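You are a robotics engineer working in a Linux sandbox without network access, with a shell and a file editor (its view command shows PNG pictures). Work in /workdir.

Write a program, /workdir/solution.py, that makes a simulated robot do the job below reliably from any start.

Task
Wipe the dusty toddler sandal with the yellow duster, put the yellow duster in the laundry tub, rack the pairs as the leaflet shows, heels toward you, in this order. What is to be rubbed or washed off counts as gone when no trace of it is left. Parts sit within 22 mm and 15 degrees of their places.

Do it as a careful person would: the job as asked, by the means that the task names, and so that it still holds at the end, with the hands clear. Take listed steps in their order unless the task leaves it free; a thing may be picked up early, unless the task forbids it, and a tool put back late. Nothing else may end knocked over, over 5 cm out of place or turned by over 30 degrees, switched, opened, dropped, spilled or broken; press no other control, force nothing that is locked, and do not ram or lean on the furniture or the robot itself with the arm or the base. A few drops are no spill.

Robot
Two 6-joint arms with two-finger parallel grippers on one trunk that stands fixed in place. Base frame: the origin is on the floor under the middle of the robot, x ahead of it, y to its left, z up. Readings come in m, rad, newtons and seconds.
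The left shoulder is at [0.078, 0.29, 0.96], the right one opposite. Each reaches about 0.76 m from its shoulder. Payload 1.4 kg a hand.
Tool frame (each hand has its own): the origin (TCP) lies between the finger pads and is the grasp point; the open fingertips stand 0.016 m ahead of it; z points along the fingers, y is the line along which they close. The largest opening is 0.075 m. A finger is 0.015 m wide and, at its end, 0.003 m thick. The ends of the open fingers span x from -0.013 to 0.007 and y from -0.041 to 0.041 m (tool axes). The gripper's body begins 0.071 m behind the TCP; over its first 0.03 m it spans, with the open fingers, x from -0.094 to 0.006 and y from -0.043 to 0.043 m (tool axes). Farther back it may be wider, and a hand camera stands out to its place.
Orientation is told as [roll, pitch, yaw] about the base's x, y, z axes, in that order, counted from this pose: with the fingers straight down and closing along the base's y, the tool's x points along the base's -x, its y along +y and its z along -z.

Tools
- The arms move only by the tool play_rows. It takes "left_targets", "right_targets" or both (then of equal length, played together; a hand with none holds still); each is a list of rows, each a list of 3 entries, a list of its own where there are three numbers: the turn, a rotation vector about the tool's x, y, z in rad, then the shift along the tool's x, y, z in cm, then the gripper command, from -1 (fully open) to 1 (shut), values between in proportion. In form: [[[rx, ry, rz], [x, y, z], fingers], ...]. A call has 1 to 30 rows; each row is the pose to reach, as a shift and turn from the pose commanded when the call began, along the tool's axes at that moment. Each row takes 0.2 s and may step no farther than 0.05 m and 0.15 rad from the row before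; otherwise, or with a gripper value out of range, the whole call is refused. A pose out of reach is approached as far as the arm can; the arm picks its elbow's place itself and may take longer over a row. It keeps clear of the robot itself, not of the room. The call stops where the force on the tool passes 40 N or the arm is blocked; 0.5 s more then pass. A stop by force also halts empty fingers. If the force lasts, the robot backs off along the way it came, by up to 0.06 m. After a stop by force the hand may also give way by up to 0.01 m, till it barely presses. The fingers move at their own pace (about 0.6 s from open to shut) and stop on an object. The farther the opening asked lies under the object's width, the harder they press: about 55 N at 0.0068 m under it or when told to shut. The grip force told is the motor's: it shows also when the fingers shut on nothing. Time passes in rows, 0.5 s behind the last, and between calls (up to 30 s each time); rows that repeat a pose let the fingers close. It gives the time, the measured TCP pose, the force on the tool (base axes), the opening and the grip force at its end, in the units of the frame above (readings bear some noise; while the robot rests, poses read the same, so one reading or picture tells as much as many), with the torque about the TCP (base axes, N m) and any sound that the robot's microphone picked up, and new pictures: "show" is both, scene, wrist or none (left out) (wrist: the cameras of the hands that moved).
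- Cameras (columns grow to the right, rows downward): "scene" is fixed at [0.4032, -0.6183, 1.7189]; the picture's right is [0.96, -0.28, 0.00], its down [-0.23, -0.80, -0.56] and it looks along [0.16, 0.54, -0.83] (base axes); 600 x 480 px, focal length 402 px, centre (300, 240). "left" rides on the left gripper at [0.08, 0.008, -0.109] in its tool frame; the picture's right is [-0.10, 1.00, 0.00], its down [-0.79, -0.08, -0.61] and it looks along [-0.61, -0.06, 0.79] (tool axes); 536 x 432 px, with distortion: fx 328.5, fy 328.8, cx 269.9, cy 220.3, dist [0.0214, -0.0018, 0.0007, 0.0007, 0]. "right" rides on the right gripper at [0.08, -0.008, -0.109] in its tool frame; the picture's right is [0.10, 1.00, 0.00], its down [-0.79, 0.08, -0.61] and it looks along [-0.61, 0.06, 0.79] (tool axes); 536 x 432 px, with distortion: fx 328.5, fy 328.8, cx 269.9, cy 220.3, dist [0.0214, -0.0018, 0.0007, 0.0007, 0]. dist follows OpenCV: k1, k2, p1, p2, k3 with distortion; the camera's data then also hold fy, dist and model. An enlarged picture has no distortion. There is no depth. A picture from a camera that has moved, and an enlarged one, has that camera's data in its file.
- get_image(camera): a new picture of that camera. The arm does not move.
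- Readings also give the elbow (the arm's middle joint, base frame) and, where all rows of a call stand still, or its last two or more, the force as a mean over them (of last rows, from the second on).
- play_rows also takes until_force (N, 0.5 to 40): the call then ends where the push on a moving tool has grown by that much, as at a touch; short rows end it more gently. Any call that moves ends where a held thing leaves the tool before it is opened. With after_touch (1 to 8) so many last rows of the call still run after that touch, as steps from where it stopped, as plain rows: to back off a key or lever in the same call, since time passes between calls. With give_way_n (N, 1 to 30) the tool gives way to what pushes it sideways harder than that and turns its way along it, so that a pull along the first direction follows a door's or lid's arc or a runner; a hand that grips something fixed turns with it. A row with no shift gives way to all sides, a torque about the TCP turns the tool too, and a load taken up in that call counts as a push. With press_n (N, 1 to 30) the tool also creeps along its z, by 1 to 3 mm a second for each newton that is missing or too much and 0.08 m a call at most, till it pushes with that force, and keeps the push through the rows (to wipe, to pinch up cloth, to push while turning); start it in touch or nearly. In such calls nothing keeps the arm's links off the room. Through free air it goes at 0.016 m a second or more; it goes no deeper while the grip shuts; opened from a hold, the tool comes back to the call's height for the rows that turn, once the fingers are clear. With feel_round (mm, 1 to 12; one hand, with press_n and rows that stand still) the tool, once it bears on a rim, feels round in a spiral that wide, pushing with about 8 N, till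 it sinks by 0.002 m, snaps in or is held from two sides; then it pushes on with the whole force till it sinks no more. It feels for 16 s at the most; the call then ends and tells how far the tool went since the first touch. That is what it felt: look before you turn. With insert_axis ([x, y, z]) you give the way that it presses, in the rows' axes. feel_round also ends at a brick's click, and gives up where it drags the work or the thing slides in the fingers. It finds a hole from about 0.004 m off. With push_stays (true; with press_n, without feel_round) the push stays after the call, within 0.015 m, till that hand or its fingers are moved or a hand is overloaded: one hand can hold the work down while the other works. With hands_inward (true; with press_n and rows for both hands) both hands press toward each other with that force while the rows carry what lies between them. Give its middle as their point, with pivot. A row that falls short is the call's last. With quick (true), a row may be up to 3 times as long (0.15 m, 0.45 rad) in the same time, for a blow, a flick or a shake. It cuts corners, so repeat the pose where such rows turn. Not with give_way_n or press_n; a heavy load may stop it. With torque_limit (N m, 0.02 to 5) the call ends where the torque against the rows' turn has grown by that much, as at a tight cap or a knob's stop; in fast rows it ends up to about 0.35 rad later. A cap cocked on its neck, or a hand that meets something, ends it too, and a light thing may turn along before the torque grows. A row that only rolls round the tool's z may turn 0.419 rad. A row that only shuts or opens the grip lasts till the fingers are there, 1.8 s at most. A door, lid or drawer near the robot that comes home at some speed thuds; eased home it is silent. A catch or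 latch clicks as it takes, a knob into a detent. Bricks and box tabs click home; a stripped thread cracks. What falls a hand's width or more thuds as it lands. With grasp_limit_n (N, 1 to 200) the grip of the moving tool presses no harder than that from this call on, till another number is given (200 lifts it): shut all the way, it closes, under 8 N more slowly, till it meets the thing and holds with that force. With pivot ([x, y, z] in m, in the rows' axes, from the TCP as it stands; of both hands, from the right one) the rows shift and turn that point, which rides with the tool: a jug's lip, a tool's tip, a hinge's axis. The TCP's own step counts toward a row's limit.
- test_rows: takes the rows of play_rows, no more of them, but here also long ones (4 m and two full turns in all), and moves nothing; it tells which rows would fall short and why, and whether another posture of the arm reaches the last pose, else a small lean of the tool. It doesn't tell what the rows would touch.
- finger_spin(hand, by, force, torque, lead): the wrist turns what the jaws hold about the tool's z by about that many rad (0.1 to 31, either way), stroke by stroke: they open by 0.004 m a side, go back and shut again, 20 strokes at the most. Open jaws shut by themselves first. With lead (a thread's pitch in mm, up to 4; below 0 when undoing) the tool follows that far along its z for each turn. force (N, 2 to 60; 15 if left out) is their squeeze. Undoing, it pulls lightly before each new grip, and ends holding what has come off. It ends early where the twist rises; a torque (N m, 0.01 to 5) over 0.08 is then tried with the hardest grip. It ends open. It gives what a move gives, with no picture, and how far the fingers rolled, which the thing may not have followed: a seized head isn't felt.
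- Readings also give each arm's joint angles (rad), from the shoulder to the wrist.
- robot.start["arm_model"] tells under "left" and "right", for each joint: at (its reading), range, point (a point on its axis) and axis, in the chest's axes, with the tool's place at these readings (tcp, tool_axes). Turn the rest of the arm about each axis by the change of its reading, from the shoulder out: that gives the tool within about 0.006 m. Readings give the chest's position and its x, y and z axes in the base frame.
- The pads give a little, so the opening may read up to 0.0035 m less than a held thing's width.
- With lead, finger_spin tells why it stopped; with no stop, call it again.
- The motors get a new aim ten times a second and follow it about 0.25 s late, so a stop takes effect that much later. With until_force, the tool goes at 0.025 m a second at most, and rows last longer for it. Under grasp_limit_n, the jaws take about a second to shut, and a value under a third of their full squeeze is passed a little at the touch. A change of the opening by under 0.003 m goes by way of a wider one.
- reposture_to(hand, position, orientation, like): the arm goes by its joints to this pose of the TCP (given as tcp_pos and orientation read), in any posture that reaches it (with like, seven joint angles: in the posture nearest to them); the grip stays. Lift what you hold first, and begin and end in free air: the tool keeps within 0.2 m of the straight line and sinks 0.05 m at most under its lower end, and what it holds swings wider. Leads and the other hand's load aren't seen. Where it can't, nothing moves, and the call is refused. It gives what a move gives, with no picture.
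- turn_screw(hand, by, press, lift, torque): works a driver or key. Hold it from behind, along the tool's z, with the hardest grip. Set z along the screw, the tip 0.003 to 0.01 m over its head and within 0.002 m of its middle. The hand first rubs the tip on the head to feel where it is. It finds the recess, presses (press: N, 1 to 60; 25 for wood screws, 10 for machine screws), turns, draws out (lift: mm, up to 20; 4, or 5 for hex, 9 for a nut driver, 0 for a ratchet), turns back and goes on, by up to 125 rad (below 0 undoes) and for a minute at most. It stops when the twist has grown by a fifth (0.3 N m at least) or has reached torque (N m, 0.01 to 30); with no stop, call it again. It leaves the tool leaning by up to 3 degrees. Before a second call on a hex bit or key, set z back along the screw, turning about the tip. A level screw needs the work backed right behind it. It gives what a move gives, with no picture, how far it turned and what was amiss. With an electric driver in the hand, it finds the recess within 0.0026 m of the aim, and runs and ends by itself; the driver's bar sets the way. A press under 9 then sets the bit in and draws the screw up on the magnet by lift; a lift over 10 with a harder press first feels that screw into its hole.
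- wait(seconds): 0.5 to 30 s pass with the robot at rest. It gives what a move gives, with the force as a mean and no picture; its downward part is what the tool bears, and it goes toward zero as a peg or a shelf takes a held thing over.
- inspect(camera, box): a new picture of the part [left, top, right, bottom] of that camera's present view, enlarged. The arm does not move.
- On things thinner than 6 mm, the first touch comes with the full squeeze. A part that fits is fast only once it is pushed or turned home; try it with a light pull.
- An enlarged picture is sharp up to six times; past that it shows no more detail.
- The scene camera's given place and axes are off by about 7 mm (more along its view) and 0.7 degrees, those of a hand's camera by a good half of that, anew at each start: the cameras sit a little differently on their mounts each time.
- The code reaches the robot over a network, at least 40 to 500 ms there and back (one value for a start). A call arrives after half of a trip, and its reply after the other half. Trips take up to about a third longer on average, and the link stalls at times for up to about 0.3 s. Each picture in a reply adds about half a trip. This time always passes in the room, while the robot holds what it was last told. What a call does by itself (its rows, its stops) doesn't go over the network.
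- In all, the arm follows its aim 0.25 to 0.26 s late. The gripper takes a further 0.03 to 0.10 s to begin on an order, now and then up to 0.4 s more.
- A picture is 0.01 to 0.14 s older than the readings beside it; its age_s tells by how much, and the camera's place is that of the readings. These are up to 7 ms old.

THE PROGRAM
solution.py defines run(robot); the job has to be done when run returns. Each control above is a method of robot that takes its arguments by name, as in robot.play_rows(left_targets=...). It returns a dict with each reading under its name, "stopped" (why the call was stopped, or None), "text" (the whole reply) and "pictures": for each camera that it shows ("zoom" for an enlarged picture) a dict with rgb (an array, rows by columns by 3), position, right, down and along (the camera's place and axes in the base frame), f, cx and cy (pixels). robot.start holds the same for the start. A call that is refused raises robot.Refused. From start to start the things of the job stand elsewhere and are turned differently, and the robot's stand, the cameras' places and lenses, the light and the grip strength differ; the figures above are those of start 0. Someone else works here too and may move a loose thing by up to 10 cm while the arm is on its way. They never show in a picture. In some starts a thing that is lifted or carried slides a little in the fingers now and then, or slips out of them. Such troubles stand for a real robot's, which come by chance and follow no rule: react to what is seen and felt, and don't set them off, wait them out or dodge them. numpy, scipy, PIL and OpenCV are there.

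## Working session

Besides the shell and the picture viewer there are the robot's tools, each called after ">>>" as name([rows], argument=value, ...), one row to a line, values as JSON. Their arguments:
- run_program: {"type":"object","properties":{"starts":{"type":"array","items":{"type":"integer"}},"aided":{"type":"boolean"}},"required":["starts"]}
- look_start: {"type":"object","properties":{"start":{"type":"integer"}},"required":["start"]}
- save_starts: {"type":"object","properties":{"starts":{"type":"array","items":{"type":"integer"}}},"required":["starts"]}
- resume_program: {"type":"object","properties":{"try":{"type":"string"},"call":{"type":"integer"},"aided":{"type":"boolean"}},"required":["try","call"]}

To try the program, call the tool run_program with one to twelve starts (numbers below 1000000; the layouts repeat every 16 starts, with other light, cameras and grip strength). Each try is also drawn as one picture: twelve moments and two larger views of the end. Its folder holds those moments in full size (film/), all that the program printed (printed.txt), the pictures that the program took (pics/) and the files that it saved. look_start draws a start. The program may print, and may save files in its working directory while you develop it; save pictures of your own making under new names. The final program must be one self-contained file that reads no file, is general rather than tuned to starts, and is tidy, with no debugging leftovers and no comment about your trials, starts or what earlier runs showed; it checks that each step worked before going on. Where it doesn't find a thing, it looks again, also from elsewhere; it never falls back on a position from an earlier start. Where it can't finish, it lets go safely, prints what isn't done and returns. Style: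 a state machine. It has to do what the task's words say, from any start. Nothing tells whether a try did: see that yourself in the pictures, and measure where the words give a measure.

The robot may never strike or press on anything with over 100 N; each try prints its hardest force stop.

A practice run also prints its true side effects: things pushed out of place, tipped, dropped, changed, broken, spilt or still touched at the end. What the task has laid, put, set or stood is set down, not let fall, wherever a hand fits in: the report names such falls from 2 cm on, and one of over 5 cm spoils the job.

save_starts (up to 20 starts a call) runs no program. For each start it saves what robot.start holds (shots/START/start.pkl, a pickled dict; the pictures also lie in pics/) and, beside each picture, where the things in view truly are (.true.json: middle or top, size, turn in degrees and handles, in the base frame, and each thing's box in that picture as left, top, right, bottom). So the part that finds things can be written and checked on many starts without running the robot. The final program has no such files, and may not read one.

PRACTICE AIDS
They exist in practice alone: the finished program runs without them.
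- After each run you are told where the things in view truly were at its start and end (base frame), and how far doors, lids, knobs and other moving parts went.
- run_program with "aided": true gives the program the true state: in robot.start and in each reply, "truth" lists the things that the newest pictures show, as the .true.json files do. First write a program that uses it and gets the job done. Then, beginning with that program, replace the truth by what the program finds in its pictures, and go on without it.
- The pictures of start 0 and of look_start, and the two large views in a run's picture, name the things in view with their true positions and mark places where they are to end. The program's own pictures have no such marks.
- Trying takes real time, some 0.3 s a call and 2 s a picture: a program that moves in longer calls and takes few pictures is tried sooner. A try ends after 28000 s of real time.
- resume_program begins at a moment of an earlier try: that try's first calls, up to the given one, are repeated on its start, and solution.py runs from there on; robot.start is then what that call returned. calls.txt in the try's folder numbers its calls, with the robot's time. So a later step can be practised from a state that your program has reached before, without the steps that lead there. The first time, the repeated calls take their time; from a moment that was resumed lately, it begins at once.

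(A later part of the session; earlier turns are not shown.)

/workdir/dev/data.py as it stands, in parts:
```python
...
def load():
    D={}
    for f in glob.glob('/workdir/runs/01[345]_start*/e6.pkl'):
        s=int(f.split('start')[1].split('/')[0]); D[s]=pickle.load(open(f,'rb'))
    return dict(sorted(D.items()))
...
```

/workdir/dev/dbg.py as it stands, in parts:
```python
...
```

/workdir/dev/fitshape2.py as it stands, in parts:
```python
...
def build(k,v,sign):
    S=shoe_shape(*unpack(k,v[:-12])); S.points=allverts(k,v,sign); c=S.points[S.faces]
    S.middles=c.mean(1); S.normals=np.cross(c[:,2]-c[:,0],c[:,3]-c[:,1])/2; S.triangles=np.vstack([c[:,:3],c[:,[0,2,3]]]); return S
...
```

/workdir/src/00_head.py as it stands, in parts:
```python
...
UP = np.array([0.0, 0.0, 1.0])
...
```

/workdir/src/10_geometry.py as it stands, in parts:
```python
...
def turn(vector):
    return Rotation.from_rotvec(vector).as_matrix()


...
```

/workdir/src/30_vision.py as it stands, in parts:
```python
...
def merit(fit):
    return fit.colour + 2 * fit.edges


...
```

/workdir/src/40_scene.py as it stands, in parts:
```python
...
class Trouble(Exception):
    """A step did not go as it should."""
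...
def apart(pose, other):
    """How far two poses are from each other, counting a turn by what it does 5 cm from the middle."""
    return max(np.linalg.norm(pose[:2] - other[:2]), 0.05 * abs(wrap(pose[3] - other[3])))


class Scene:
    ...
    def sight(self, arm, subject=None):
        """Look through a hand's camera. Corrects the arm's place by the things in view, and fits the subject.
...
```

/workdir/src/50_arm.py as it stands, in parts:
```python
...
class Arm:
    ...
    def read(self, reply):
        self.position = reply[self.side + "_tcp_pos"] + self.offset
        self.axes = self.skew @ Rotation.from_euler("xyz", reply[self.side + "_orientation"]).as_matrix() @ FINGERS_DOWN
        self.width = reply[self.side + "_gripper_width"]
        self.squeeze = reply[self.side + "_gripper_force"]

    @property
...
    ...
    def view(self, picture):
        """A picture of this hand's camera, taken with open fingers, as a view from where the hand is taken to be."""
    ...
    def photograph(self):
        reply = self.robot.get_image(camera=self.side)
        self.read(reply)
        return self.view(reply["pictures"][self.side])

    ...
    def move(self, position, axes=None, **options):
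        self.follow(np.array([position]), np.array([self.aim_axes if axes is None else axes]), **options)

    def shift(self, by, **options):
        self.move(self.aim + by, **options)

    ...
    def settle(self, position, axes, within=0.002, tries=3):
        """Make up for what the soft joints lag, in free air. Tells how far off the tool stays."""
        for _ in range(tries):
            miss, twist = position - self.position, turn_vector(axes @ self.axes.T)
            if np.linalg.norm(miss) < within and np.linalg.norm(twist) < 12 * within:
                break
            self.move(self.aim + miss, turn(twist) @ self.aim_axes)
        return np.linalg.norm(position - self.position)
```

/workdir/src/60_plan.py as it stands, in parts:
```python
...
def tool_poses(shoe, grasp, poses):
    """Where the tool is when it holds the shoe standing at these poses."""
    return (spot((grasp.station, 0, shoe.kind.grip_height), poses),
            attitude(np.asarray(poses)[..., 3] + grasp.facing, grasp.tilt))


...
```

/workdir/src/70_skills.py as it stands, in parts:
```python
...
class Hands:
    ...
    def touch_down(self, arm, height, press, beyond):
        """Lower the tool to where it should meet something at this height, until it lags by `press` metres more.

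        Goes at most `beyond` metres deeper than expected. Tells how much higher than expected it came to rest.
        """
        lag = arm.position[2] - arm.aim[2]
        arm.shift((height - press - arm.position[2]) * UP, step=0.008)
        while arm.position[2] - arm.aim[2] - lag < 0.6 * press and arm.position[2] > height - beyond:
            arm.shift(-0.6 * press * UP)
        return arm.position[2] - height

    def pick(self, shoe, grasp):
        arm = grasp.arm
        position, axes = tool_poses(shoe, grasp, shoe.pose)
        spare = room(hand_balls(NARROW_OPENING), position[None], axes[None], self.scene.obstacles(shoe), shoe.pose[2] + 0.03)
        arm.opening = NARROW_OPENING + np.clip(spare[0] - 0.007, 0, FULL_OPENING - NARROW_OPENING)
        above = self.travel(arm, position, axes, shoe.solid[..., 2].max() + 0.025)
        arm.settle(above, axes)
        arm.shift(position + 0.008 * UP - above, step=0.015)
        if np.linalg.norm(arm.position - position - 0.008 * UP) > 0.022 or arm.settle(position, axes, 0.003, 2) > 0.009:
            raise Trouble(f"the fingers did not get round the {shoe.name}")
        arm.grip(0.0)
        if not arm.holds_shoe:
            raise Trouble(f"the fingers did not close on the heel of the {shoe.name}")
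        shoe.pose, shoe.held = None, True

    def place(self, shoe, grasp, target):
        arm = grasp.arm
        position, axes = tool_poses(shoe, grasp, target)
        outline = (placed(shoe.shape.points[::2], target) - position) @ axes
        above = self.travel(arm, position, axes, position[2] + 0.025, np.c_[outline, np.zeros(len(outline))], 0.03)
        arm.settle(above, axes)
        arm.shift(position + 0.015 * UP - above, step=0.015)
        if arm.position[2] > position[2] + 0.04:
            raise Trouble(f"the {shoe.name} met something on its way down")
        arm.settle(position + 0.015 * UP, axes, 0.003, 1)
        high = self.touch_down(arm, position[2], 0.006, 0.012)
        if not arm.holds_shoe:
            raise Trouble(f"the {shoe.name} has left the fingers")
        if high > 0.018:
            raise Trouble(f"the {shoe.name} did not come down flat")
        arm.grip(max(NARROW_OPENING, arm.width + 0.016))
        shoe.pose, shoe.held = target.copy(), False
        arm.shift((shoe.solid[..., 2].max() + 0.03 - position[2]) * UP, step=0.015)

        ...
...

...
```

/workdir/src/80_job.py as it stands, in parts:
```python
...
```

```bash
        points = scene.cloth[::max(1, len(scene.cloth) // 80)].copy()
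        points[:, 2] = scene.floor(points)
        off_middle = np.linalg.norm(points[:, :2] - middle[:2] + [0.012, 0], axis=1)
        arm, position, axes = self.planner.fingertip_pose(self.arms, points, 400 * off_middle ** 2,
                                                          scene.obstacles(scene.duster), "take the duster")
        self.park(self.other(arm))
        arm.opening = NARROW_OPENING
        above = self.travel(arm, position, axes, position[2] + 0.06)
        arm.settle(above, axes, 0.004, 1)
        scene.find_duster([scene.zoom(middle + grid([-0.2, 0.2], [-0.2, 0.2], [0.0]))])
        if len(scene.cloth) and np.linalg.norm(scene.cloth.mean(0) - middle) > 0.03:
            raise Trouble("the duster has moved")
        arm.shift(position + 0.03 * UP - above, step=0.015)
        arm.settle(position + 0.03 * UP, axes, 0.004, 1)
        self.touch_down(arm, position[2], 0.014, 0.012)
        arm.grip(0.0)
        scene.duster.pose = None
        arm.shift(0.07 * UP, step=0.015)
        if not arm.holds_cloth:
            raise Trouble("the fingers did not get hold of the duster")
        return arm

    def wipe(self, arm, sandal, strokes):
        """Rub the duster to and fro over the sandal's footbed, with its tail laid behind the heel."""
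        tilts = deg(np.arange(10, 56, 5))
        axes = attitude(sandal.pose[3], tilts)
        positions = spot((-0.04, 0, 0.02), sandal.pose) - axes @ FINGERTIP
        costs = strain(arm, positions + 0.03 * about(2, sandal.pose[3])[:, 0], axes) + np.abs(tilts - deg(25))
        costs += crowding(room(hand_balls(0.0), positions, axes, self.scene.obstacles(sandal)))
        axes = axes[cheapest(costs, "wipe the sandal")]

        def tool(station, height):
            return spot((station, 0, height), sandal.pose) - axes @ FINGERTIP

        self.travel(arm, tool(-0.12, 0.2), axes, CLOTH_HEIGHT, step=0.03)
        arm.follow(np.array([tool(-0.12, 0.045), tool(-0.04, 0.045)]), np.array([axes, axes]), step=0.025)
        arm.settle(tool(-0.04, 0.045), axes, 0.003, 2)
        self.touch_down(arm, tool(0, 0.02)[2], 0.012, 0.008)
        along, across = about(2, sandal.pose[3]).T[:2]
        lags = {-0.017: 0.006, -0.056: -0.01}
        for end in [*lags] * strokes:
            miss = tool(end, 0) - arm.aim
            arm.shift((miss @ along + lags[end]) * along, step=0.015)
            miss = tool(end, 0) - arm.position
            lags[end] += 0.7 * miss @ along
            arm.aim_bias = miss @ across
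        arm.shift(0.03 * UP, step=0.015)
        arm.move(tool(-0.08, 0.2), step=0.025)

    def stand_by(self, arm, point):
        """Hold the duster over the table, where the arm does not hide this point from the scene camera."""
        positions = self.scene.places(span(0.2, 0.05), span(0.5, 0.05)).reshape(-1, 3)
        positions = positions[self.scene.on_table(positions)] * [1, 1, 0] + CLOTH_HEIGHT * UP
        outward = positions - arm.kin.base
        axes = attitude(np.arctan2(outward[:, 1], outward[:, 0]), deg(35))
        sight = (self.scene.camera.eye - point) / np.linalg.norm(self.scene.camera.eye - point)
        costs = strain(arm, positions, axes, 0.01) + 0.3 * np.linalg.norm(positions - arm.position, axis=1)
        for number in np.flatnonzero(np.isfinite(costs)):
            balls = np.vstack([arm.balls(positions[number], axes[number]), np.r_[positions[number] - 0.07 * UP, 0.07]])
            clear = (np.linalg.norm(np.cross(balls[:, :3] - point, sight), axis=1) - balls[:, 3]).min()
            costs[number] += 20 * max(0.08 - clear, 0)
        best = cheapest(costs, "hold the duster aside")
        self.travel(arm, positions[best], axes[best], step=0.03)

    def hand_over(self, giver):
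        """Pass the hanging duster to the other hand, above the table. Gives the arm that holds it then."""
        taker, side = self.other(giver), SIDES[giver.side]
        meeting = np.array([self.scene.rack.pose[0] - 0.14, 0.0, CLOTH_HEIGHT + 0.04])
        giving, taking = attitude(-side * deg(50), deg(60)), attitude(side * deg(50), deg(85))
        self.travel(giver, meeting - giving @ FINGERTIP, giving, step=0.03)
        giver.settle(meeting - giving @ FINGERTIP, giving, 0.004, 1)
        position = meeting - 0.045 * UP + 0.005 * taking[:, 2]
        taker.opening = FULL_OPENING
        self.travel(taker, position - 0.09 * taking[:, 2], taking)
        taker.settle(position - 0.09 * taking[:, 2], taking, 0.004, 1)
        taker.shift(0.09 * taking[:, 2], step=0.02)
        taker.settle(position, taking, 0.004, 1)
        taker.grip(0.0)
        if not taker.holds_cloth:
            taker.opening = FULL_OPENING
            taker.shift(-0.1 * taking[:, 2], step=0.02)
            raise Trouble("the other hand did not get hold of the duster")
        giver.grip(0.05)
        giver.shift(-0.1 * giving[:, 2], step=0.025)
        return taker

    def lay_duster(self, arm, position, axes):
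        """Lower the duster until the tool is at this pose, and let go."""
        above = self.travel(arm, position, axes, CLOTH_HEIGHT, step=0.03)
        arm.settle(above, axes, 0.004, 1)
        arm.shift(position + 0.01 * UP - above, step=0.015)
        arm.settle(position, axes, 0.005, 1)
        arm.grip(NARROW_OPENING)
        arm.shift(0.1 * UP, step=0.02)


E
python3 - <<'E'
p='/workdir/src/50_arm.py'; s=open(p).read()
s=s.replace('''    def correct(self, sway):''','''    @property
    def holds_shoe(self):
        return self.opening == 0 and 0.034 < self.width < 0.056

    @property
    def holds_cloth(self):
        return self.opening == 0 and 0.0006 < self.width < 0.03

    def correct(self, sway):''')
open(p,'w').write(s)
E
cat > src/80_job.py <<'E'
# ---------------------------------------------------------------- the job

class State(Enum):
    SURVEY = auto()
    SEARCH = auto()
    ALIGN = auto()
    CHOOSE = auto()
    FETCH_DUSTER = auto()
    WIPE = auto()
    STOW_DUSTER = auto()
    APPROACH = auto()
    PICK = auto()
    PLACE = auto()
    INSPECT = auto()
    RECOVER = auto()
    GIVE_UP = auto()
    DONE = auto()


class Job:
    """The state machine. Each state is a method of its name that gives the next state."""

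    MOST_SETBACKS = 12

    def __init__(self, robot):
        self.robot = robot
        self.scene = Scene(robot)
        self.arms = [Arm(robot, side) for side in SIDES]
        self.planner = Planner(self.scene, self.arms)
        self.hands = Hands(self.scene, self.planner, self.arms)
        self.move, self.setbacks, self.wipes, self.wiped, self.stowed = None, 0, 0, False, False

    def run(self):
        state = State.RECOVER
        while state is not State.DONE:
            try:
                state = getattr(self, state.name.lower())()
            except (Trouble, self.robot.Refused) as trouble:
                print(f"{state.name}: {trouble}")
                self.setbacks += 1
                state = State.RECOVER if self.setbacks <= self.MOST_SETBACKS else State.DONE

    @property
    def duster_arm(self):
        return next((arm for arm in self.arms if arm.holds_cloth), None)

    def recover(self):
        for arm in self.arms:
            if arm.opening == 0:
                arm.grip(0.0)
            if not arm.holds_shoe and not arm.holds_cloth:
                if self.move and self.move.grasp.arm is arm:
                    self.move.shoe.held = False
                arm.opening = max(arm.opening, NARROW_OPENING)
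                self.hands.park(arm)
            else:
                arm.shift(max(TABLE + 0.17 - arm.aim[2], 0) * UP, step=0.02)
        return State.SURVEY

    def survey(self):
        scene = self.scene
        scene.survey(self.hands.cover())
        if self.duster_arm:
            scene.duster.pose = None
        return State.SEARCH if scene.missing() or scene.tub.pose is None else State.CHOOSE

    def search(self):
        scene = self.scene
        for arm in self.arms:
            if arm.opening > 0:
                self.hands.park(arm)
        scene.survey(self.hands.cover())
        scene.search()
        if scene.missing() or scene.tub.pose is None:
            raise Trouble("not everything is to be seen")
        return State.CHOOSE

    def align(self):
        """Learn where each hand truly is, by a look at the rack and the shoes before it."""
        for arm in self.arms[::-1]:
            if arm.mount is None:
                self.hands.look(arm, np.r_[spot((-0.17, 0.2 * SIDES[arm.side], 0), self.scene.rack.pose), 0], 0.0)
        return State.SURVEY

    def choose(self):
        scene = self.scene
        if any(arm.mount is None for arm in self.arms):
            return State.ALIGN
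        if self.move and self.move.shoe.held:
            self.move = self.planner.first_move(self.move.shoe, scene.obstacles(), self.move.grasp)
            return State.PLACE
        if self.duster_arm:
            return State.STOW_DUSTER if self.wiped else State.WIPE
        if not self.stowed:
            return State.FETCH_DUSTER
        shoe = next((shoe for shoe in scene.shoes if not scene.racked(shoe)), None)
        if shoe is None:
            for arm in self.arms:
                self.hands.park(arm)
            return State.DONE
        self.move = self.planner.next_move(shoe)
        return State.APPROACH

    def fetch_duster(self):
        arm = self.hands.pinch_duster()
        self.hands.stand_by(arm, self.scene.shoes[2].pose[:3])
        return State.SURVEY

    def wipe(self):
        arm, sandal = self.duster_arm, self.scene.shoes[2]
        self.hands.wipe(arm, sandal, 4)
        self.hands.stand_by(arm, sandal.pose[:3])
        self.scene.close_up(sandal.pose)
        self.wipes += 1
        self.wiped = self.wipes >= 2
        return State.SURVEY

    def stow_duster(self):
        scene = self.scene
        points = placed(grid(span(0.03, 0.01), span(0.03, 0.01), np.arange(0.025, 0.11, 0.015)), scene.tub.pose)
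        extra = 400 * ((points - scene.tub.pose[:3])[:, :2] ** 2).sum(1) + 12 * (points[:, 2] - TABLE)
        arm, position, axes = self.planner.fingertip_pose(self.arms, points, extra, scene.obstacles(), "reach into the tub")
        if arm is not self.duster_arm:
            self.hands.hand_over(self.duster_arm)
            self.hands.park(self.hands.other(arm))
        self.hands.lay_duster(arm, position, axes)
        self.hands.park(arm)
        self.stowed = True
        return State.SURVEY

    def approach(self):
        shoe, grasp = self.move.shoe, self.move.grasp
        view, fits = self.hands.look(grasp.arm, shoe.pose, shoe.pose[3] + grasp.facing, shoe)
        if merit(fits[shoe]) < 1.2:
            shoe.pose = None
            raise Trouble(f"the {shoe.name} is not where it was")
        moved, shoe.pose = apart(shoe.pose, fits[shoe].pose), fits[shoe].pose
        if moved > 0.012 or self.scene.racked(shoe):
            return State.SURVEY
        return State.PICK

    def pick(self):
        self.hands.pick(self.move.shoe, self.move.grasp)
        return State.PLACE

    def place(self):
        self.hands.place(*self.move[:3])
        return State.INSPECT

    def inspect(self):
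        shoe, grasp = self.move.shoe, self.move.grasp
        view, fits = self.hands.look(grasp.arm, shoe.pose, shoe.pose[3] + grasp.facing, shoe)
        if merit(fits[shoe]) < 1.2:
            shoe.pose = None
            raise Trouble(f"the {shoe.name} does not stand where it was set down")
        shoe.pose = fits[shoe].pose
        return State.SURVEY


def run(robot):
    Job(robot).run()
E
cat > dev/dbg.py <<'E'


# ======== development only
import pickle, time, traceback
np.set_printoptions(precision=4, suppress=True, linewidth=200)
LOG=open('log.txt','w')
def log(*a): LOG.write(' '.join(str(x) for x in a)+'\n'); LOG.flush()
def mm(v): return (np.asarray(v)*1000).round().astype(int).tolist()
class Rec:
    def __init__(s,robot): s.r=robot; s.start=robot.start; s.Refused=robot.Refused; s.n=0; s.calls=[]; s.truth=robot.start.get('truth'); s.t=0
    def __getattr__(s,name):
        def f(**k):
            r=getattr(s.r,name)(**k); s.n+=1; s.t=r.get('time_s',s.t)
            s.calls.append((s.n,name,{a:b for a,b in k.items() if 'targets' not in a},{a:b for a,b in r.items() if a not in('pictures',)}))
            if r.get('truth'): s.truth=r['truth']
            if r.get('stopped'): log('   STOP',s.n,r['stopped'])
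            snd=[l for l in r.get('text','').split('\n') if 'sound' in l or 'heard' in l]
            if snd: log('   SOUND',s.n,snd)
            return r
        return f
def kname(shoe): return shoe.name.split()[1]
def tpose(t): return np.array([t['centre'][0],t['centre'][1],t['centre'][2]-t['size'][2]/2,np.radians(t['yaw']+90)])
def truth_of(R,shoe,p):
    T=[t for t in (R.truth or []) if kname(shoe) in t['name'] and 'centre' in t and 'size' in t]
    if not T: return '-'
    t=min(T,key=lambda t:np.linalg.norm(np.array(t['centre'][:2])-p[:2])); q=tpose(t)
    return f"true{mm(q[:3])} {np.degrees(wrap(q[3])):.0f} tilt{t['tilt']} d{mm(p[:2]-q[:2])} {np.degrees(wrap(p[3]-q[3])):.0f}"
SNAP=[]
def snap(job,tag):
    SNAP.append(dict(n=job.robot.n,tag=tag,poses={t.name:None if t.pose is None else t.pose.copy() for t in [job.scene.rack,job.scene.tub,job.scene.duster,job.scene.leaflet]+job.scene.shoes},
        arms={a.side:dict(offset=a.offset.copy(),skew=a.skew.copy(),mount=a.mount,aim=a.aim.copy(),aim_axes=a.aim_axes.copy(),opening=a.opening) for a in job.arms},ground=job.scene.ground,sway=getattr(job.scene,'sway',None),
        flags={k:v for k,v in job.__dict__.items() if isinstance(v,(int,bool,float))}))
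def wrap_method(cls,name,after=None,before=None):
    f=getattr(cls,name)
    def g(self,*a,**k):
        b=before(self,*a,**k) if before else None
        r=f(self,*a,**k)
        if after: after(self,r,b,*a,**k)
        return r
    setattr(cls,name,g)
JOB=[]
for st in State:
    if hasattr(Job,st.name.lower()):
        def before(job,st=st):
            m=job.move; extra=''
            if st.name=='APPROACH': extra=f"{m.shoe.name} {m.grasp.arm.side} tilt{np.degrees(m.grasp.tilt):.0f} st{m.grasp.station} f{m.grasp.facing:.0f} -> {mm(m.target[:3])} {np.degrees(m.target[3]):.0f} cost{m.cost:.2f}"
            log(f"{job.robot.n} t{job.robot.t:.0f} {st.name}",extra); snap(job,st.name)
        wrap_method(Job,st.name.lower(),before=before)
def after_sight(sc,r,b,arm,subject=None):
    fits=r[1]
    log(f"   sight#{sc.robot.n} {arm.side} off{mm(arm.offset)} skew{np.degrees(turn_vector(arm.skew)).round(1).tolist()}",' '.join(f"{t.name[0]}{t.name.split()[-1][:2]}:{merit(f):.1f}/{f.share:.1f}" for t,f in fits.items()))
    if subject: log(f"     {subject.name} moved{mm(fits[subject].pose[:2]-b[:2])} {np.degrees(wrap(fits[subject].pose[3]-b[3])):.0f}",truth_of(sc.robot,subject,fits[subject].pose))
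def before_sight(sc,arm,subject=None):
    snap(JOB[0],('sight',arm.side,subject.name if subject else None)); return subject.pose.copy() if subject else None
wrap_method(Scene,'sight',after_sight,before_sight)
def after_survey(sc,r,b,cover):
    lost=[t.name for t in b if t.pose is None]
    if lost: log('   lost',lost)
wrap_method(Scene,'survey',after_survey,lambda sc,cover:sc.known())
def after_search(sc,r,b):
    if CHEAT and len(b)==8:
        for l,r in zip(sc.shoes[::2],sc.shoes[1::2]):
            if l.pose is not None and r.pose is not None and (l.pose[1]>r.pose[1])!=(kname(l)=='sandal'): l.pose,r.pose=r.pose,l.pose
    for s in b: log('   found',s.name,None if s.pose is None else truth_of(sc.robot,s,s.pose))
wrap_method(Scene,'search',after_search,lambda sc:sc.missing())
wrap_method(Arm,'settle',lambda a,r,b,p,*k,**kk:VERBOSE and log(f"   settle {a.side} {mm(b)}->{mm(a.position-p)} calls..{a.robot.n}"),lambda a,p,*k,**kk:a.position-p)
wrap_method(Arm,'grip',lambda a,r,b,o,**k:log(f"   grip#{a.robot.n} {a.side} {o:.3f} w{a.width:.4f} f{a.squeeze:.0f} at{mm(a.position)}"))
wrap_method(Hands,'touch_down',lambda h,r,b,a,*k:log(f"   touch {1000*r:.0f} lag{mm(a.position-a.aim)}"))
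CHEAT=True; VERBOSE=True
_print=print
def print(*a): _print(*a); log('!!',*a)
def run(robot):
    R=Rec(robot); t0=time.time(); c0=time.process_time()
    try:
        job=Job(R); JOB.append(job); setup(job); job.run()
    except Exception: _print(traceback.format_exc()[-900:]); log(traceback.format_exc())
    finally:
        log(f'end calls {R.n} sim {R.t:.0f} real {time.time()-t0:.0f} cpu {time.process_time()-c0:.0f}'); pickle.dump((R.calls,SNAP),open('rec.pkl','wb'))
def setup(job): pass
E
cat > dev/build.sh <<'E'
#!/bin/bash
# build.sh            -> clean program;  build.sh dbg [extra.py] -> with logging
cd /workdir; cat src/*.py > solution.py
if [ "$1" = dbg ]; then cat dev/dbg.py >> solution.py; shift; for f in "$@"; do cat $f >> solution.py; done; fi
python3 -m py_compile solution.py && wc -l solution.py
E
chmod +x dev/build.sh
cat > dev/x_skipduster.py <<'E'
def setup(job): job.wiped=job.stowed=True
E
dev/build.sh dbg dev/x_skipduster.py
```

```text
1535 solution.py
```

>>> run_program(starts=[3], aided=true)

```text
start 3: the program ran to its end; ended at 42 s after 17 calls; force stops 0; side effects: none; picture: runs/017_start3/film.png
truly, at the start (base frame, m): yellow duster middle [0.732, 0.449, 0.751]; dusty toddler sandal middle [0.522, 0.124, 0.763], turned -88.0 degrees; tub top [0.761, -0.412, 0.744], turned -91.0 degrees; toddler clog middle [0.518, 0.228, 0.765], turned -92.0 degrees; toddler clog middle [0.5, 0.522, 0.765], turned -100.0 degrees; toddler sandal middle [0.497, -0.127, 0.763], turned -87.0 degrees; toddler trainer middle [0.529, -0.225, 0.775], turned -88.0 degrees; toddler trainer middle [0.522, 0.332, 0.775], turned -118.0 degrees; toddler slip-on middle [0.584, -0.383, 0.767], turned 151.0 degrees; toddler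 slip-on middle [0.517, 0.028, 0.767], turned -100.0 degrees
truly, at the end (base frame, m): yellow duster middle [0.732, 0.449, 0.751]; dusty toddler sandal middle [0.522, 0.124, 0.763], turned -88.0 degrees; tub top [0.761, -0.412, 0.744], turned -91.0 degrees; toddler clog middle [0.518, 0.228, 0.765], turned -92.0 degrees; toddler clog middle [0.5, 0.522, 0.765], turned -100.0 degrees; toddler sandal middle [0.497, -0.127, 0.763], turned -87.0 degrees; toddler trainer middle [0.529, -0.225, 0.775], turned -88.0 degrees; toddler trainer middle [0.522, 0.332, 0.775], turned -118.0 degrees; toddler slip-on middle [0.584, -0.383, 0.767], turned 151.0 degrees; toddler slip-on middle [0.517, 0.028, 0.767], turned -100.0 degrees; toddler shoe rack middle [0.721, 0.05, 0.771], turned -90.0 degrees; laundry tub middle [0.761, -0.412, 0.762], turned -91.0 degrees
.py", line 1331, in run
    state = getattr(self, state.name.lower())()
  File "solution.py", line 1492, in g
    r=f(self,*a,**k)
  File "solution.py", line 1376, in align
    self.hands.look(arm, np.r_[spot((-0.17, 0.2 * SIDES[arm.side], 0), self.scene.rack.pose), 0], 0.0)
    ~~~~~~~~~~~~~~~^^^^^^^^^^^^^^^^^^^^^^^^^^^^^^^^^^^^^^^^^^^^^^^^^^^^^^^^^^^^^^^^^^^^^^^^^^^^^^^^^^^
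  File "solution.py", line 1149, in look
    return self.scene.sight(arm, subject)
           ~~~~~~~~~~~~~~~~^^^^^^^^^^^^^^
  File "solution.py", line 1492, in g
    r=f(self,*a,**k)
  File "solution.py", line 811, in sight
    view = arm.photograph()
  File "solution.py", line 885, in photograph
    self.read(reply)
    ~~~~~~~~~^^^^^^^
  File "solution.py", line 853, in read
    self.position = reply[self.side + "_tcp_pos"] + self.offset
                    ~~~~~^^^^^^^^^^^^^^^^^^^^^^^^
KeyError: 'right_tcp_pos'
```

```bash
cd /workdir; cat runs/017_start3/log.txt | head -30; wc -l src/*; python3 - <<'E'
import pickle
c,s=pickle.load(open('runs/017_start3/rec.pkl','rb'))
print(c[-1][:3],c[-1][3].keys(),c[-1][3]['text'][:600])
E
sed -i 's/^        reply = self.robot.get_image(camera=self.side)$/XX/' src/50_arm.py; python3 - <<'E'
p='/workdir/src/50_arm.py'; s=open(p).read()
s=s.replace('''XX
        self.read(reply)
        return self.view(reply["pictures"][self.side])''','''        reply = self.robot.play_rows(**{self.side + "_targets": [[[0, 0, 0], [0, 0, 0], -1]]}, show="wrist")
        self.read(reply)
        return self.view(reply["pictures"][self.side])''')
open(p,'w').write(s)
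E
dev/build.sh dbg dev/x_skipduster.py
```

```text
0 t0 RECOVER 
2 t6 SURVEY 
5 t6 SEARCH 
   found left clog true[518, 228, 740] -2 tilt0 d[-9, -2] 1
   found right clog true[500, 522, 740] -10 tilt0 d[-12, -2] 2
   found left sandal true[522, 124, 740] 2 tilt0 d[-7, -3] 0
   found right sandal true[497, -127, 740] 3 tilt0 d[-4, -6] -0
   found left trainer true[529, -225, 740] 2 tilt0 d[-4, -5] -1
   found right trainer true[522, 332, 740] -28 tilt0 d[-11, -3] 1
   found left slip-on true[584, -383, 740] -119 tilt0 d[-1, -6] -0
   found right slip-on true[517, 28, 740] -10 tilt0 d[-6, -4] 3
15 t6 CHOOSE 
15 t6 ALIGN 
Traceback (most recent call last):
  File "solution.py", line 1530, in run
    job=Job(R); JOB.append(job); setup(job); job.run()
                                             ~~~~~~~^^
  File "solution.py", line 1331, in run
    state = getattr(self, state.name.lower())()
  File "solution.py", line 1492, in g
    r=f(self,*a,**k)
  File "solution.py", line 1376, in align
    self.hands.look(arm, np.r_[spot((-0.17, 0.2 * SIDES[arm.side], 0), self.scene.rack.pose), 0], 0.0)
    ~~~~~~~~~~~~~~~^^^^^^^^^^^^^^^^^^^^^^^^^^^^^^^^^^^^^^^^^^^^^^^^^^^^^^^^^^^^^^^^^^^^^^^^^^^^^^^^^^^
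  File "solution.py", line 1149, in look
    return self.scene.sight(arm, subject)
           ~~~~~~~~~~~~~~~~^^^^^^^^^^^^^^
  File "solution.py", line 1492, in g
    r=f(self,*a,**k)
  File "solution.py", line 811, in sight
   19 src/00_head.py
(17, 'get_image', {'camera': 'right'}) dict_keys(['stopped', 'text', 'taken', 'truth']) taken
1535 solution.py
```

>>> run_program(starts=[3], aided=true)

```text
start 3: the program ran to its end; ended at 508 s after 301 calls; force stops 1, the hardest at 40 N; side effects: none; picture: runs/018_start3/film.png
truly, at the start (base frame, m): yellow duster middle [0.732, 0.449, 0.751]; dusty toddler sandal middle [0.522, 0.124, 0.763], turned -88.0 degrees; tub top [0.761, -0.412, 0.744], turned -91.0 degrees; toddler clog middle [0.518, 0.228, 0.765], turned -92.0 degrees; toddler clog middle [0.5, 0.522, 0.765], turned -100.0 degrees; toddler sandal middle [0.497, -0.127, 0.763], turned -87.0 degrees; toddler trainer middle [0.529, -0.225, 0.775], turned -88.0 degrees; toddler trainer middle [0.522, 0.332, 0.775], turned -118.0 degrees; toddler slip-on middle [0.584, -0.383, 0.767], turned 151.0 degrees; toddler slip-on middle [0.517, 0.028, 0.767], turned -100.0 degrees
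truly, at the end (base frame, m): yellow duster middle [0.732, 0.449, 0.751]; dusty toddler sandal middle [0.717, 0.157, 0.803], turned -91.0 degrees; tub top [0.761, -0.412, 0.744], turned -91.0 degrees; toddler clog middle [0.724, 0.305, 0.805], turned -89.0 degrees; toddler clog middle [0.726, 0.236, 0.805], turned -88.0 degrees; toddler sandal middle [0.715, 0.091, 0.803], turned -89.0 degrees; toddler trainer middle [0.713, 0.01, 0.815], turned -91.0 degrees; toddler trainer middle [0.721, -0.056, 0.815], turned -88.0 degrees; toddler slip-on middle [0.719, -0.137, 0.807], turned -90.0 degrees; toddler slip-on middle [0.718, -0.203, 0.807], turned -90.0 degrees
PLACE: the left hand was stopped: stopped in row 5 (left hand): the held thing left the tool; the commanded pose is now the measured one
PICK: the left hand was stopped: stopped in row 1 (left hand): the force on the tool passed its limit at 40 N (the readings are from after the stop); the commanded pose is now the measured one
PICK: the fingers did not close on the heel of the right sandal
```

```bash
cd /workdir
sed -n '13,150p' runs/018_start3/log.txt | cut -c1-190; tail -1 runs/018_start3/log.txt
```

```text
15 t6 ALIGN 
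   sight#17 right off[-2, -2, -1] skew[-1.0, -0.7, 1.7] rra:2.4/0.4 ttu:0.0/0.0 rsa:2.2/0.5 ltr:2.0/0.7 lsl:2.0/0.2 rsl:1.8/0.3
   sight#20 left off[-9, -4, 3] skew[-0.2, -1.6, 0.8] rra:2.6/0.4 lcl:2.4/0.9 lsa:2.1/1.0 rtr:2.1/0.9
20 t56 SURVEY 
22 t56 CHOOSE 
22 t56 APPROACH left clog left tilt42 st-0.04 f0 -> [712, 303, 780] 0 cost1.15
   sight#24 left off[-9, -4, 3] skew[0.1, -1.7, 1.1] rra:2.6/0.2 lsa:2.2/0.9 rtr:2.0/0.9 rsl:2.5/0.3 lcl:2.3/1.0
     left clog moved[2, -2] -1 true[518, 228, 740] -2 tilt0 d[-7, -4] -0
24 t62 PICK 
   settle left [1, 1, -4]->[-2, 0, 0] calls..26
   settle left [1, -1, 17]->[-1, 0, -2] calls..29
   grip#30 left 0.000 w0.0472 f52 at[471, 226, 763]
30 t70 PLACE 
   STOP 31 stopped in row 5 (left hand): the held thing left the tool; the commanded pose is now the measured one
!! PLACE: the left hand was stopped: stopped in row 5 (left hand): the held thing left the tool; the commanded pose is now the measured one
31 t73 RECOVER 
   grip#32 left 0.000 w0.0002 f40 at[469, 227, 845]
33 t77 SURVEY 
35 t77 SEARCH 
   found left clog true[503, 227, 740] -1 tilt0 d[-9, -3] 1
38 t77 CHOOSE 
38 t77 APPROACH left clog left tilt42 st-0.04 f0 -> [712, 303, 780] 0 cost1.15
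   sight#40 left off[-10, -4, 2] skew[-0.2, -1.8, 1.3] lsa:2.2/0.8 rtr:2.0/0.8 rsl:2.5/0.5 lcl:2.4/1.0
     left clog moved[1, 0] -1 true[503, 227, 740] -1 tilt0 d[-9, -3] -1
40 t89 PICK 
   settle left [0, 0, -4]->[1, 0, 0] calls..42
   settle left [1, 0, 17]->[-2, 0, -2] calls..44
   grip#45 left 0.000 w0.0476 f52 at[453, 226, 763]
45 t97 PLACE 
   settle left [-4, -1, 3]->[0, 0, -2] calls..48
   settle left [2, 0, 5]->[0, 0, -1] calls..50
   touch -1 lag[1, 0, 12]
   grip#52 left 0.064 w0.0634 f0 at[675, 303, 803]
53 t109 INSPECT 
   sight#55 left off[-10, -4, 4] skew[-0.1, -1.4, 0.8] rra:2.4/0.7 lcl:2.1/1.0
     left clog moved[7, 0] -1 true[724, 305, 780] 1 tilt0 d[-5, -3] -1
55 t112 SURVEY 
57 t112 CHOOSE 
57 t112 APPROACH right clog left tilt42 st-0.04 f0 -> [712, 233, 780] 0 cost1.18
   sight#59 left off[-11, -2, 1] skew[0.4, -1.2, 0.6] rtr:2.2/0.8 rcl:2.4/1.0
     right clog moved[1, -2] -2 true[500, 522, 740] -10 tilt0 d[-11, -3] 0
59 t118 PICK 
   settle left [1, 1, -5]->[-1, -1, 0] calls..62
   settle left [1, 2, 18]->[0, -1, 0] calls..64
   grip#65 left 0.000 w0.0468 f52 at[449, 526, 765]
65 t126 PLACE 
   settle left [-1, 1, 2]->[-1, 0, 0] calls..68
   settle left [0, 0, 6]->[0, 0, -1] calls..70
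   touch 3 lag[2, 1, 15]
   grip#72 left 0.062 w0.0625 f0 at[675, 233, 808]
73 t140 INSPECT 
   sight#75 left off[-9, -2, 4] skew[-0.0, -1.3, 1.0] rra:2.5/0.6 lcl:2.2/1.0 rcl:2.3/1.0
     right clog moved[9, 1] -0 true[726, 236, 780] 2 tilt0 d[-5, -3] -2
75 t143 SURVEY 
77 t143 CHOOSE 
77 t143 APPROACH left sandal left tilt45 st-0.04 f0 -> [713, 156, 780] 0 cost1.16
   sight#79 left off[-7, -5, 5] skew[-0.4, -1.0, 1.0] rra:2.4/0.4 rtr:0.0/0.0 rsl:2.3/1.0 lsa:2.2/1.0
     left sandal moved[1, 0] -0 true[522, 124, 740] 2 tilt0 d[-6, -3] -0
79 t148 PICK 
   settle left [0, 2, -4]->[0, 0, -1] calls..81
   STOP 83 stopped in row 1 (left hand): the force on the tool passed its limit at 40 N (the readings are from after the stop); the commanded pose is now the measured one
!! PICK: the left hand was stopped: stopped in row 1 (left hand): the force on the tool passed its limit at 40 N (the readings are from after the stop); the commanded pose is now the measure
83 t155 RECOVER 
85 t160 SURVEY 
87 t160 CHOOSE 
87 t160 APPROACH left sandal left tilt45 st-0.04 f0 -> [713, 156, 780] 0 cost1.16
   sight#89 left off[-7, -5, 4] skew[-0.3, -1.2, 0.9] rra:2.6/0.3 rtr:0.0/0.0 rsl:2.3/1.0 lsa:2.2/1.0
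     left sandal moved[0, 0] 0 true[522, 124, 740] 2 tilt0 d[-6, -4] -0
89 t167 PICK 
   settle left [1, 0, -4]->[0, 0, 0] calls..91
   settle left [0, -1, 16]->[0, 0, 0] calls..93
   grip#94 left 0.000 w0.0441 f51 at[476, 119, 756]
94 t175 PLACE 
   settle left [-4, 0, -2]->[1, -1, 1] calls..97
   settle left [4, -2, 8]->[-2, 0, -12] calls..99
   touch 3 lag[-1, -3, 3]
   grip#101 left 0.061 w0.0612 f0 at[671, 155, 798]
102 t186 INSPECT 
   sight#104 left off[-8, -3, 3] skew[-0.2, -1.4, 1.1] rra:2.6/0.5 lcl:2.2/1.0 rcl:2.3/1.0 lsa:2.2/1.0
     left sandal moved[0, -1] -1 true[717, 157, 780] -1 tilt0 d[-5, -2] 0
104 t189 SURVEY 
106 t189 CHOOSE 
106 t189 APPROACH right sandal left tilt48 st-0.05 f0 -> [713, 86, 780] 0 cost1.35
   sight#108 left off[-9, -6, 1] skew[-1.0, -1.1, 0.6] rra:2.5/0.5 ttu:2.3/0.4 rcl:0.0/0.0 lsa:1.8/0.9 ltr:2.0/0.9 lsl:2.2/0.9 rsl:1.8/0.9 rsa:2.1/1.0
     right sandal moved[1, 3] 0 true[497, -127, 740] 3 tilt0 d[-3, -3] 0
108 t196 PICK 
   settle left [-1, -5, 8]->[-1, 0, -2] calls..110
   settle left [2, 0, 10]->[0, 3, 1] calls..112
   grip#113 left 0.000 w0.0001 f40 at[444, -132, 756]
!! PICK: the fingers did not close on the heel of the right sandal
113 t204 RECOVER 
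   grip#114 left 0.000 w0.0001 f40 at[444, -132, 756]
116 t212 SURVEY 
   lost ['right sandal']
118 t212 SEARCH 
   found right sandal true[558, -108, 740] 2 tilt0 d[-5, -4] -0
121 t212 CHOOSE 
121 t212 APPROACH right sandal left tilt48 st-0.05 f0 -> [713, 86, 780] 0 cost1.35
   sight#123 left off[-10, -6, 2] skew[-0.8, -1.0, 0.6] rra:2.5/0.6 ttu:2.3/0.8 rcl:0.0/0.0 lsa:2.1/1.0 ltr:2.1/1.0 lsl:2.2/0.6 rsl:1.7/0.8 rsa:2.3/1.0
     right sandal moved[1, 1] -1 true[558, -108, 740] 2 tilt0 d[-4, -4] -1
123 t226 PICK 
   settle left [0, -1, 5]->[0, -1, 0] calls..125
   settle left [1, -2, 9]->[0, 0, 0] calls..128
   grip#129 left 0.000 w0.0438 f52 at[505, -113, 756]
129 t235 PLACE 
   settle left [-2, 1, 1]->[-2, 0, -7] calls..134
   settle left [1, -1, 8]->[-3, 1, -7] calls..136
   touch -0 lag[-1, -1, 6]
   grip#138 left 0.061 w0.0610 f0 at[663, 86, 796]
139 t249 INSPECT 
   sight#141 left off[-8, -4, 3] skew[-0.4, -1.2, 0.9] rra:2.4/0.6 lcl:1.9/0.4 rcl:2.3/1.0 lsa:1.9/1.0 rsa:2.3/1.0
     right sandal moved[-1, 2] -0 true[715, 91, 780] 1 tilt0 d[-2, -4] -1
141 t252 SURVEY 
143 t252 CHOOSE 
143 t252 APPROACH left trainer right tilt0 st-0.04 f0 -> [508, -174, 740] 0 cost2.55
   sight#146 right off[-2, -2, -1] skew[-0.9, -1.2, 1.7] rra:2.4/0.3 lsl:2.3/0.6 ltr:1.7/1.0
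     left trainer moved[2, 1] -2 true[529, -225, 740] 2 tilt0 d[-2, -4] -3
146 t265 PICK 
   settle right [1, -3, -2]->[-3, 0, -4] calls..150
   settle right [-1, 0, 14]->[0, 0, -1] calls..152
   grip#153 right 0.000 w0.0442 f52 at[486, -229, 777]
153 t275 PLACE 
   settle right [0, -3, -14]->[0, 0, -1] calls..156
   settle right [1, 0, 6]->[1, 1, 1] calls..158
   touch -1 lag[3, -2, -2]
   grip#160 right 0.061 w0.0610 f0 at[469, -174, 779]
161 t285 INSPECT 
   sight#163 right off[-3, -2, -2] skew[-0.7, -1.4, 1.9] lsl:2.4/0.3 rsl:1.9/0.2 ltr:2.2/1.0
     left trainer moved[3, 1] 1 true[514, -171, 740] 2 tilt0 d[-2, -2] -1
163 t287 SURVEY 
165 t287 CHOOSE 
165 t287 APPROACH left trainer left tilt57 st-0.05 f0 -> [714, 10, 780] 0 cost1.46
   sight#168 left off[-9, -6, 0] skew[-0.9, -1.1, 0.5] rra:2.2/0.6 ttu:2.1/0.4 lsa:1.7/0.5 rsa:2.0/1.0 lsl:2.1/1.0 rsl:1.6/0.5 ltr:2.0/1.0
     left trainer moved[2, 0] 1 true[514, -171, 740] 2 tilt0 d[0, -2] -0
168 t300 PICK 
   settle left [-1, -4, 5]->[-2, 0, 1] calls..170
   settle left [-2, -1, 11]->[1, 1, -4] calls..173
   grip#174 left 0.000 w0.0433 f52 at[465, -173, 775]
end calls 301 sim 508 real 817 cpu 94
```

View /workdir/runs/018_start3/film.png

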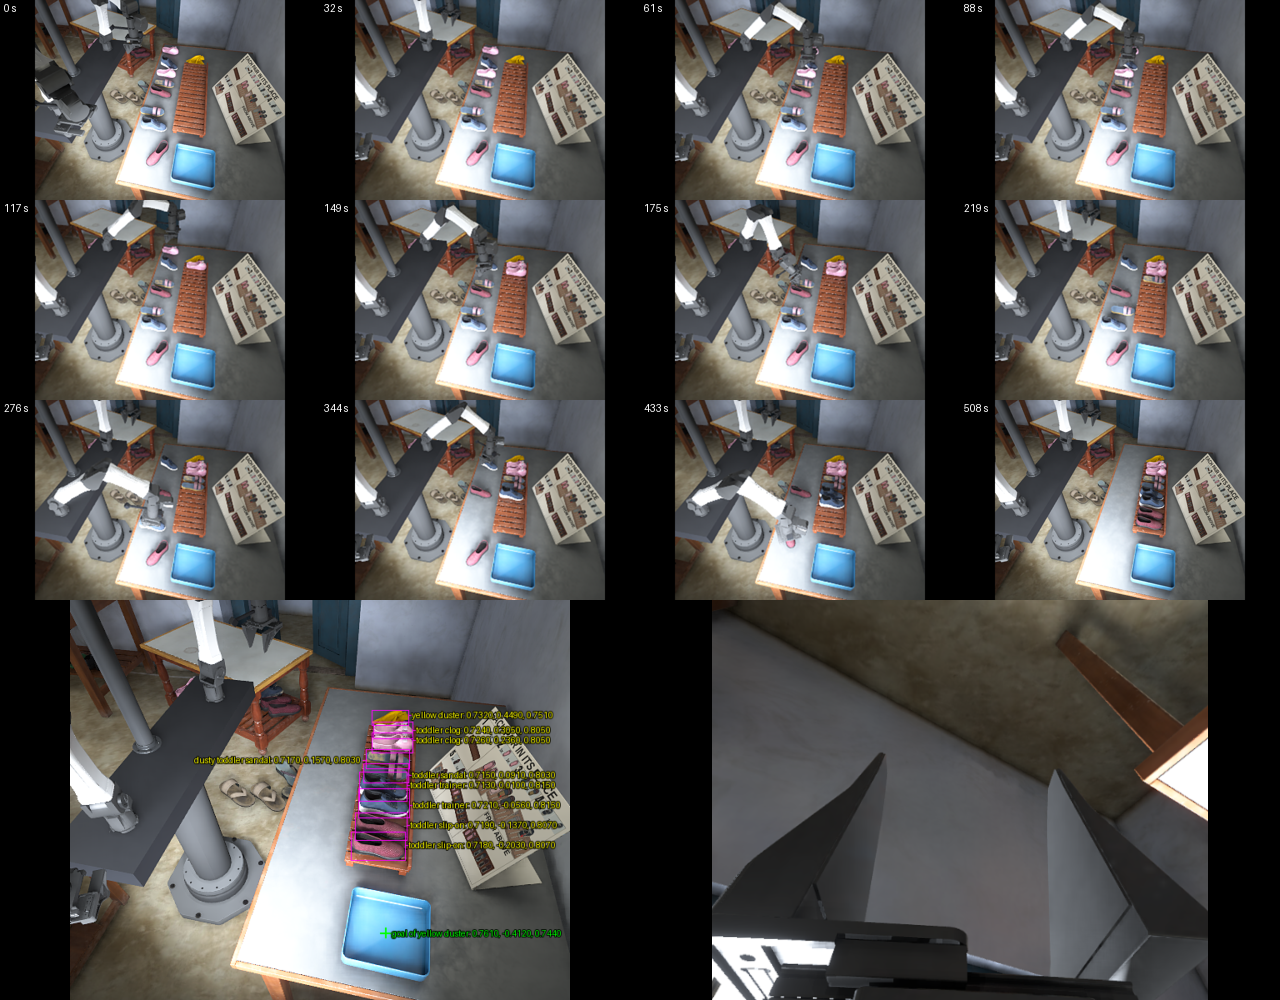

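```bash
cd /workdir; python3 - <<'E'
p='/workdir/src/50_arm.py'; s=open(p).read()
s=s.replace('''        reply = self.robot.play_rows(**{self.side + "_targets": [[[0, 0, 0], [0, 0, 0], -1]]}, show="wrist")
        self.read(reply)
        return self.view(reply["pictures"][self.side])''','''        self.shift(np.zeros(3), show="wrist")
        return self.view(self.pictures[self.side])''')
s=s.replace('''        self.squeeze = reply[self.side + "_gripper_force"]
''','''        self.squeeze = reply[self.side + "_gripper_force"]
        self.pictures = reply.get("pictures")
''')
s=s.replace("self.move(self.aim + miss, turn(twist) @ self.aim_axes)","self.move(self.aim + miss, turn(twist) @ self.aim_axes, step=0.005)")
open(p,'w').write(s)
p='/workdir/src/70_skills.py'; s=open(p).read()
s=s.replace('''        arm.settle(above, axes)
        arm.shift(position + 0.008 * UP - above, step=0.015)
''','''        arm.settle(above, axes, 0.003, 1)
        fit = self.scene.sight(arm, shoe)[1][shoe]
        if merit(fit) < 1.0 or apart(fit.pose, shoe.pose) > 0.012:
            raise Trouble(f"the {shoe.name} has moved")
        shoe.pose = fit.pose
        position, axes = tool_poses(shoe, grasp, shoe.pose)
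        above = np.r_[position[:2], arm.position[2]]
        arm.settle(above, axes)
        arm.shift(position + 0.008 * UP - above, step=0.012)
''')
s=s.replace("position + 0.015 * UP","position + 0.02 * UP").replace("position[2] + 0.04:","position[2] + 0.045:").replace("position[2] + 0.025, np.c_","position[2] + 0.03, np.c_")
s=s.replace("* UP, step=0.008)","* UP, step=0.006)").replace("arm.shift(-0.6 * press * UP)","arm.shift(-0.6 * press * UP, step=0.005)")
s=s.replace("            arm.aim_bias = miss @ across\n","            log('   stroke', end, mm([miss @ along, miss @ across, arm.position[2] - tool(0, 0.02)[2]]), mm([lags[end]]))\n")
open(p,'w').write(s)
E
cat > dev/x_dusteronly.py <<'E'
def setup(job):
    def stop(): return State.DONE
    job.approach=stop
E
dev/build.sh dbg dev/x_dusteronly.py
```

```text
1544 solution.py
```

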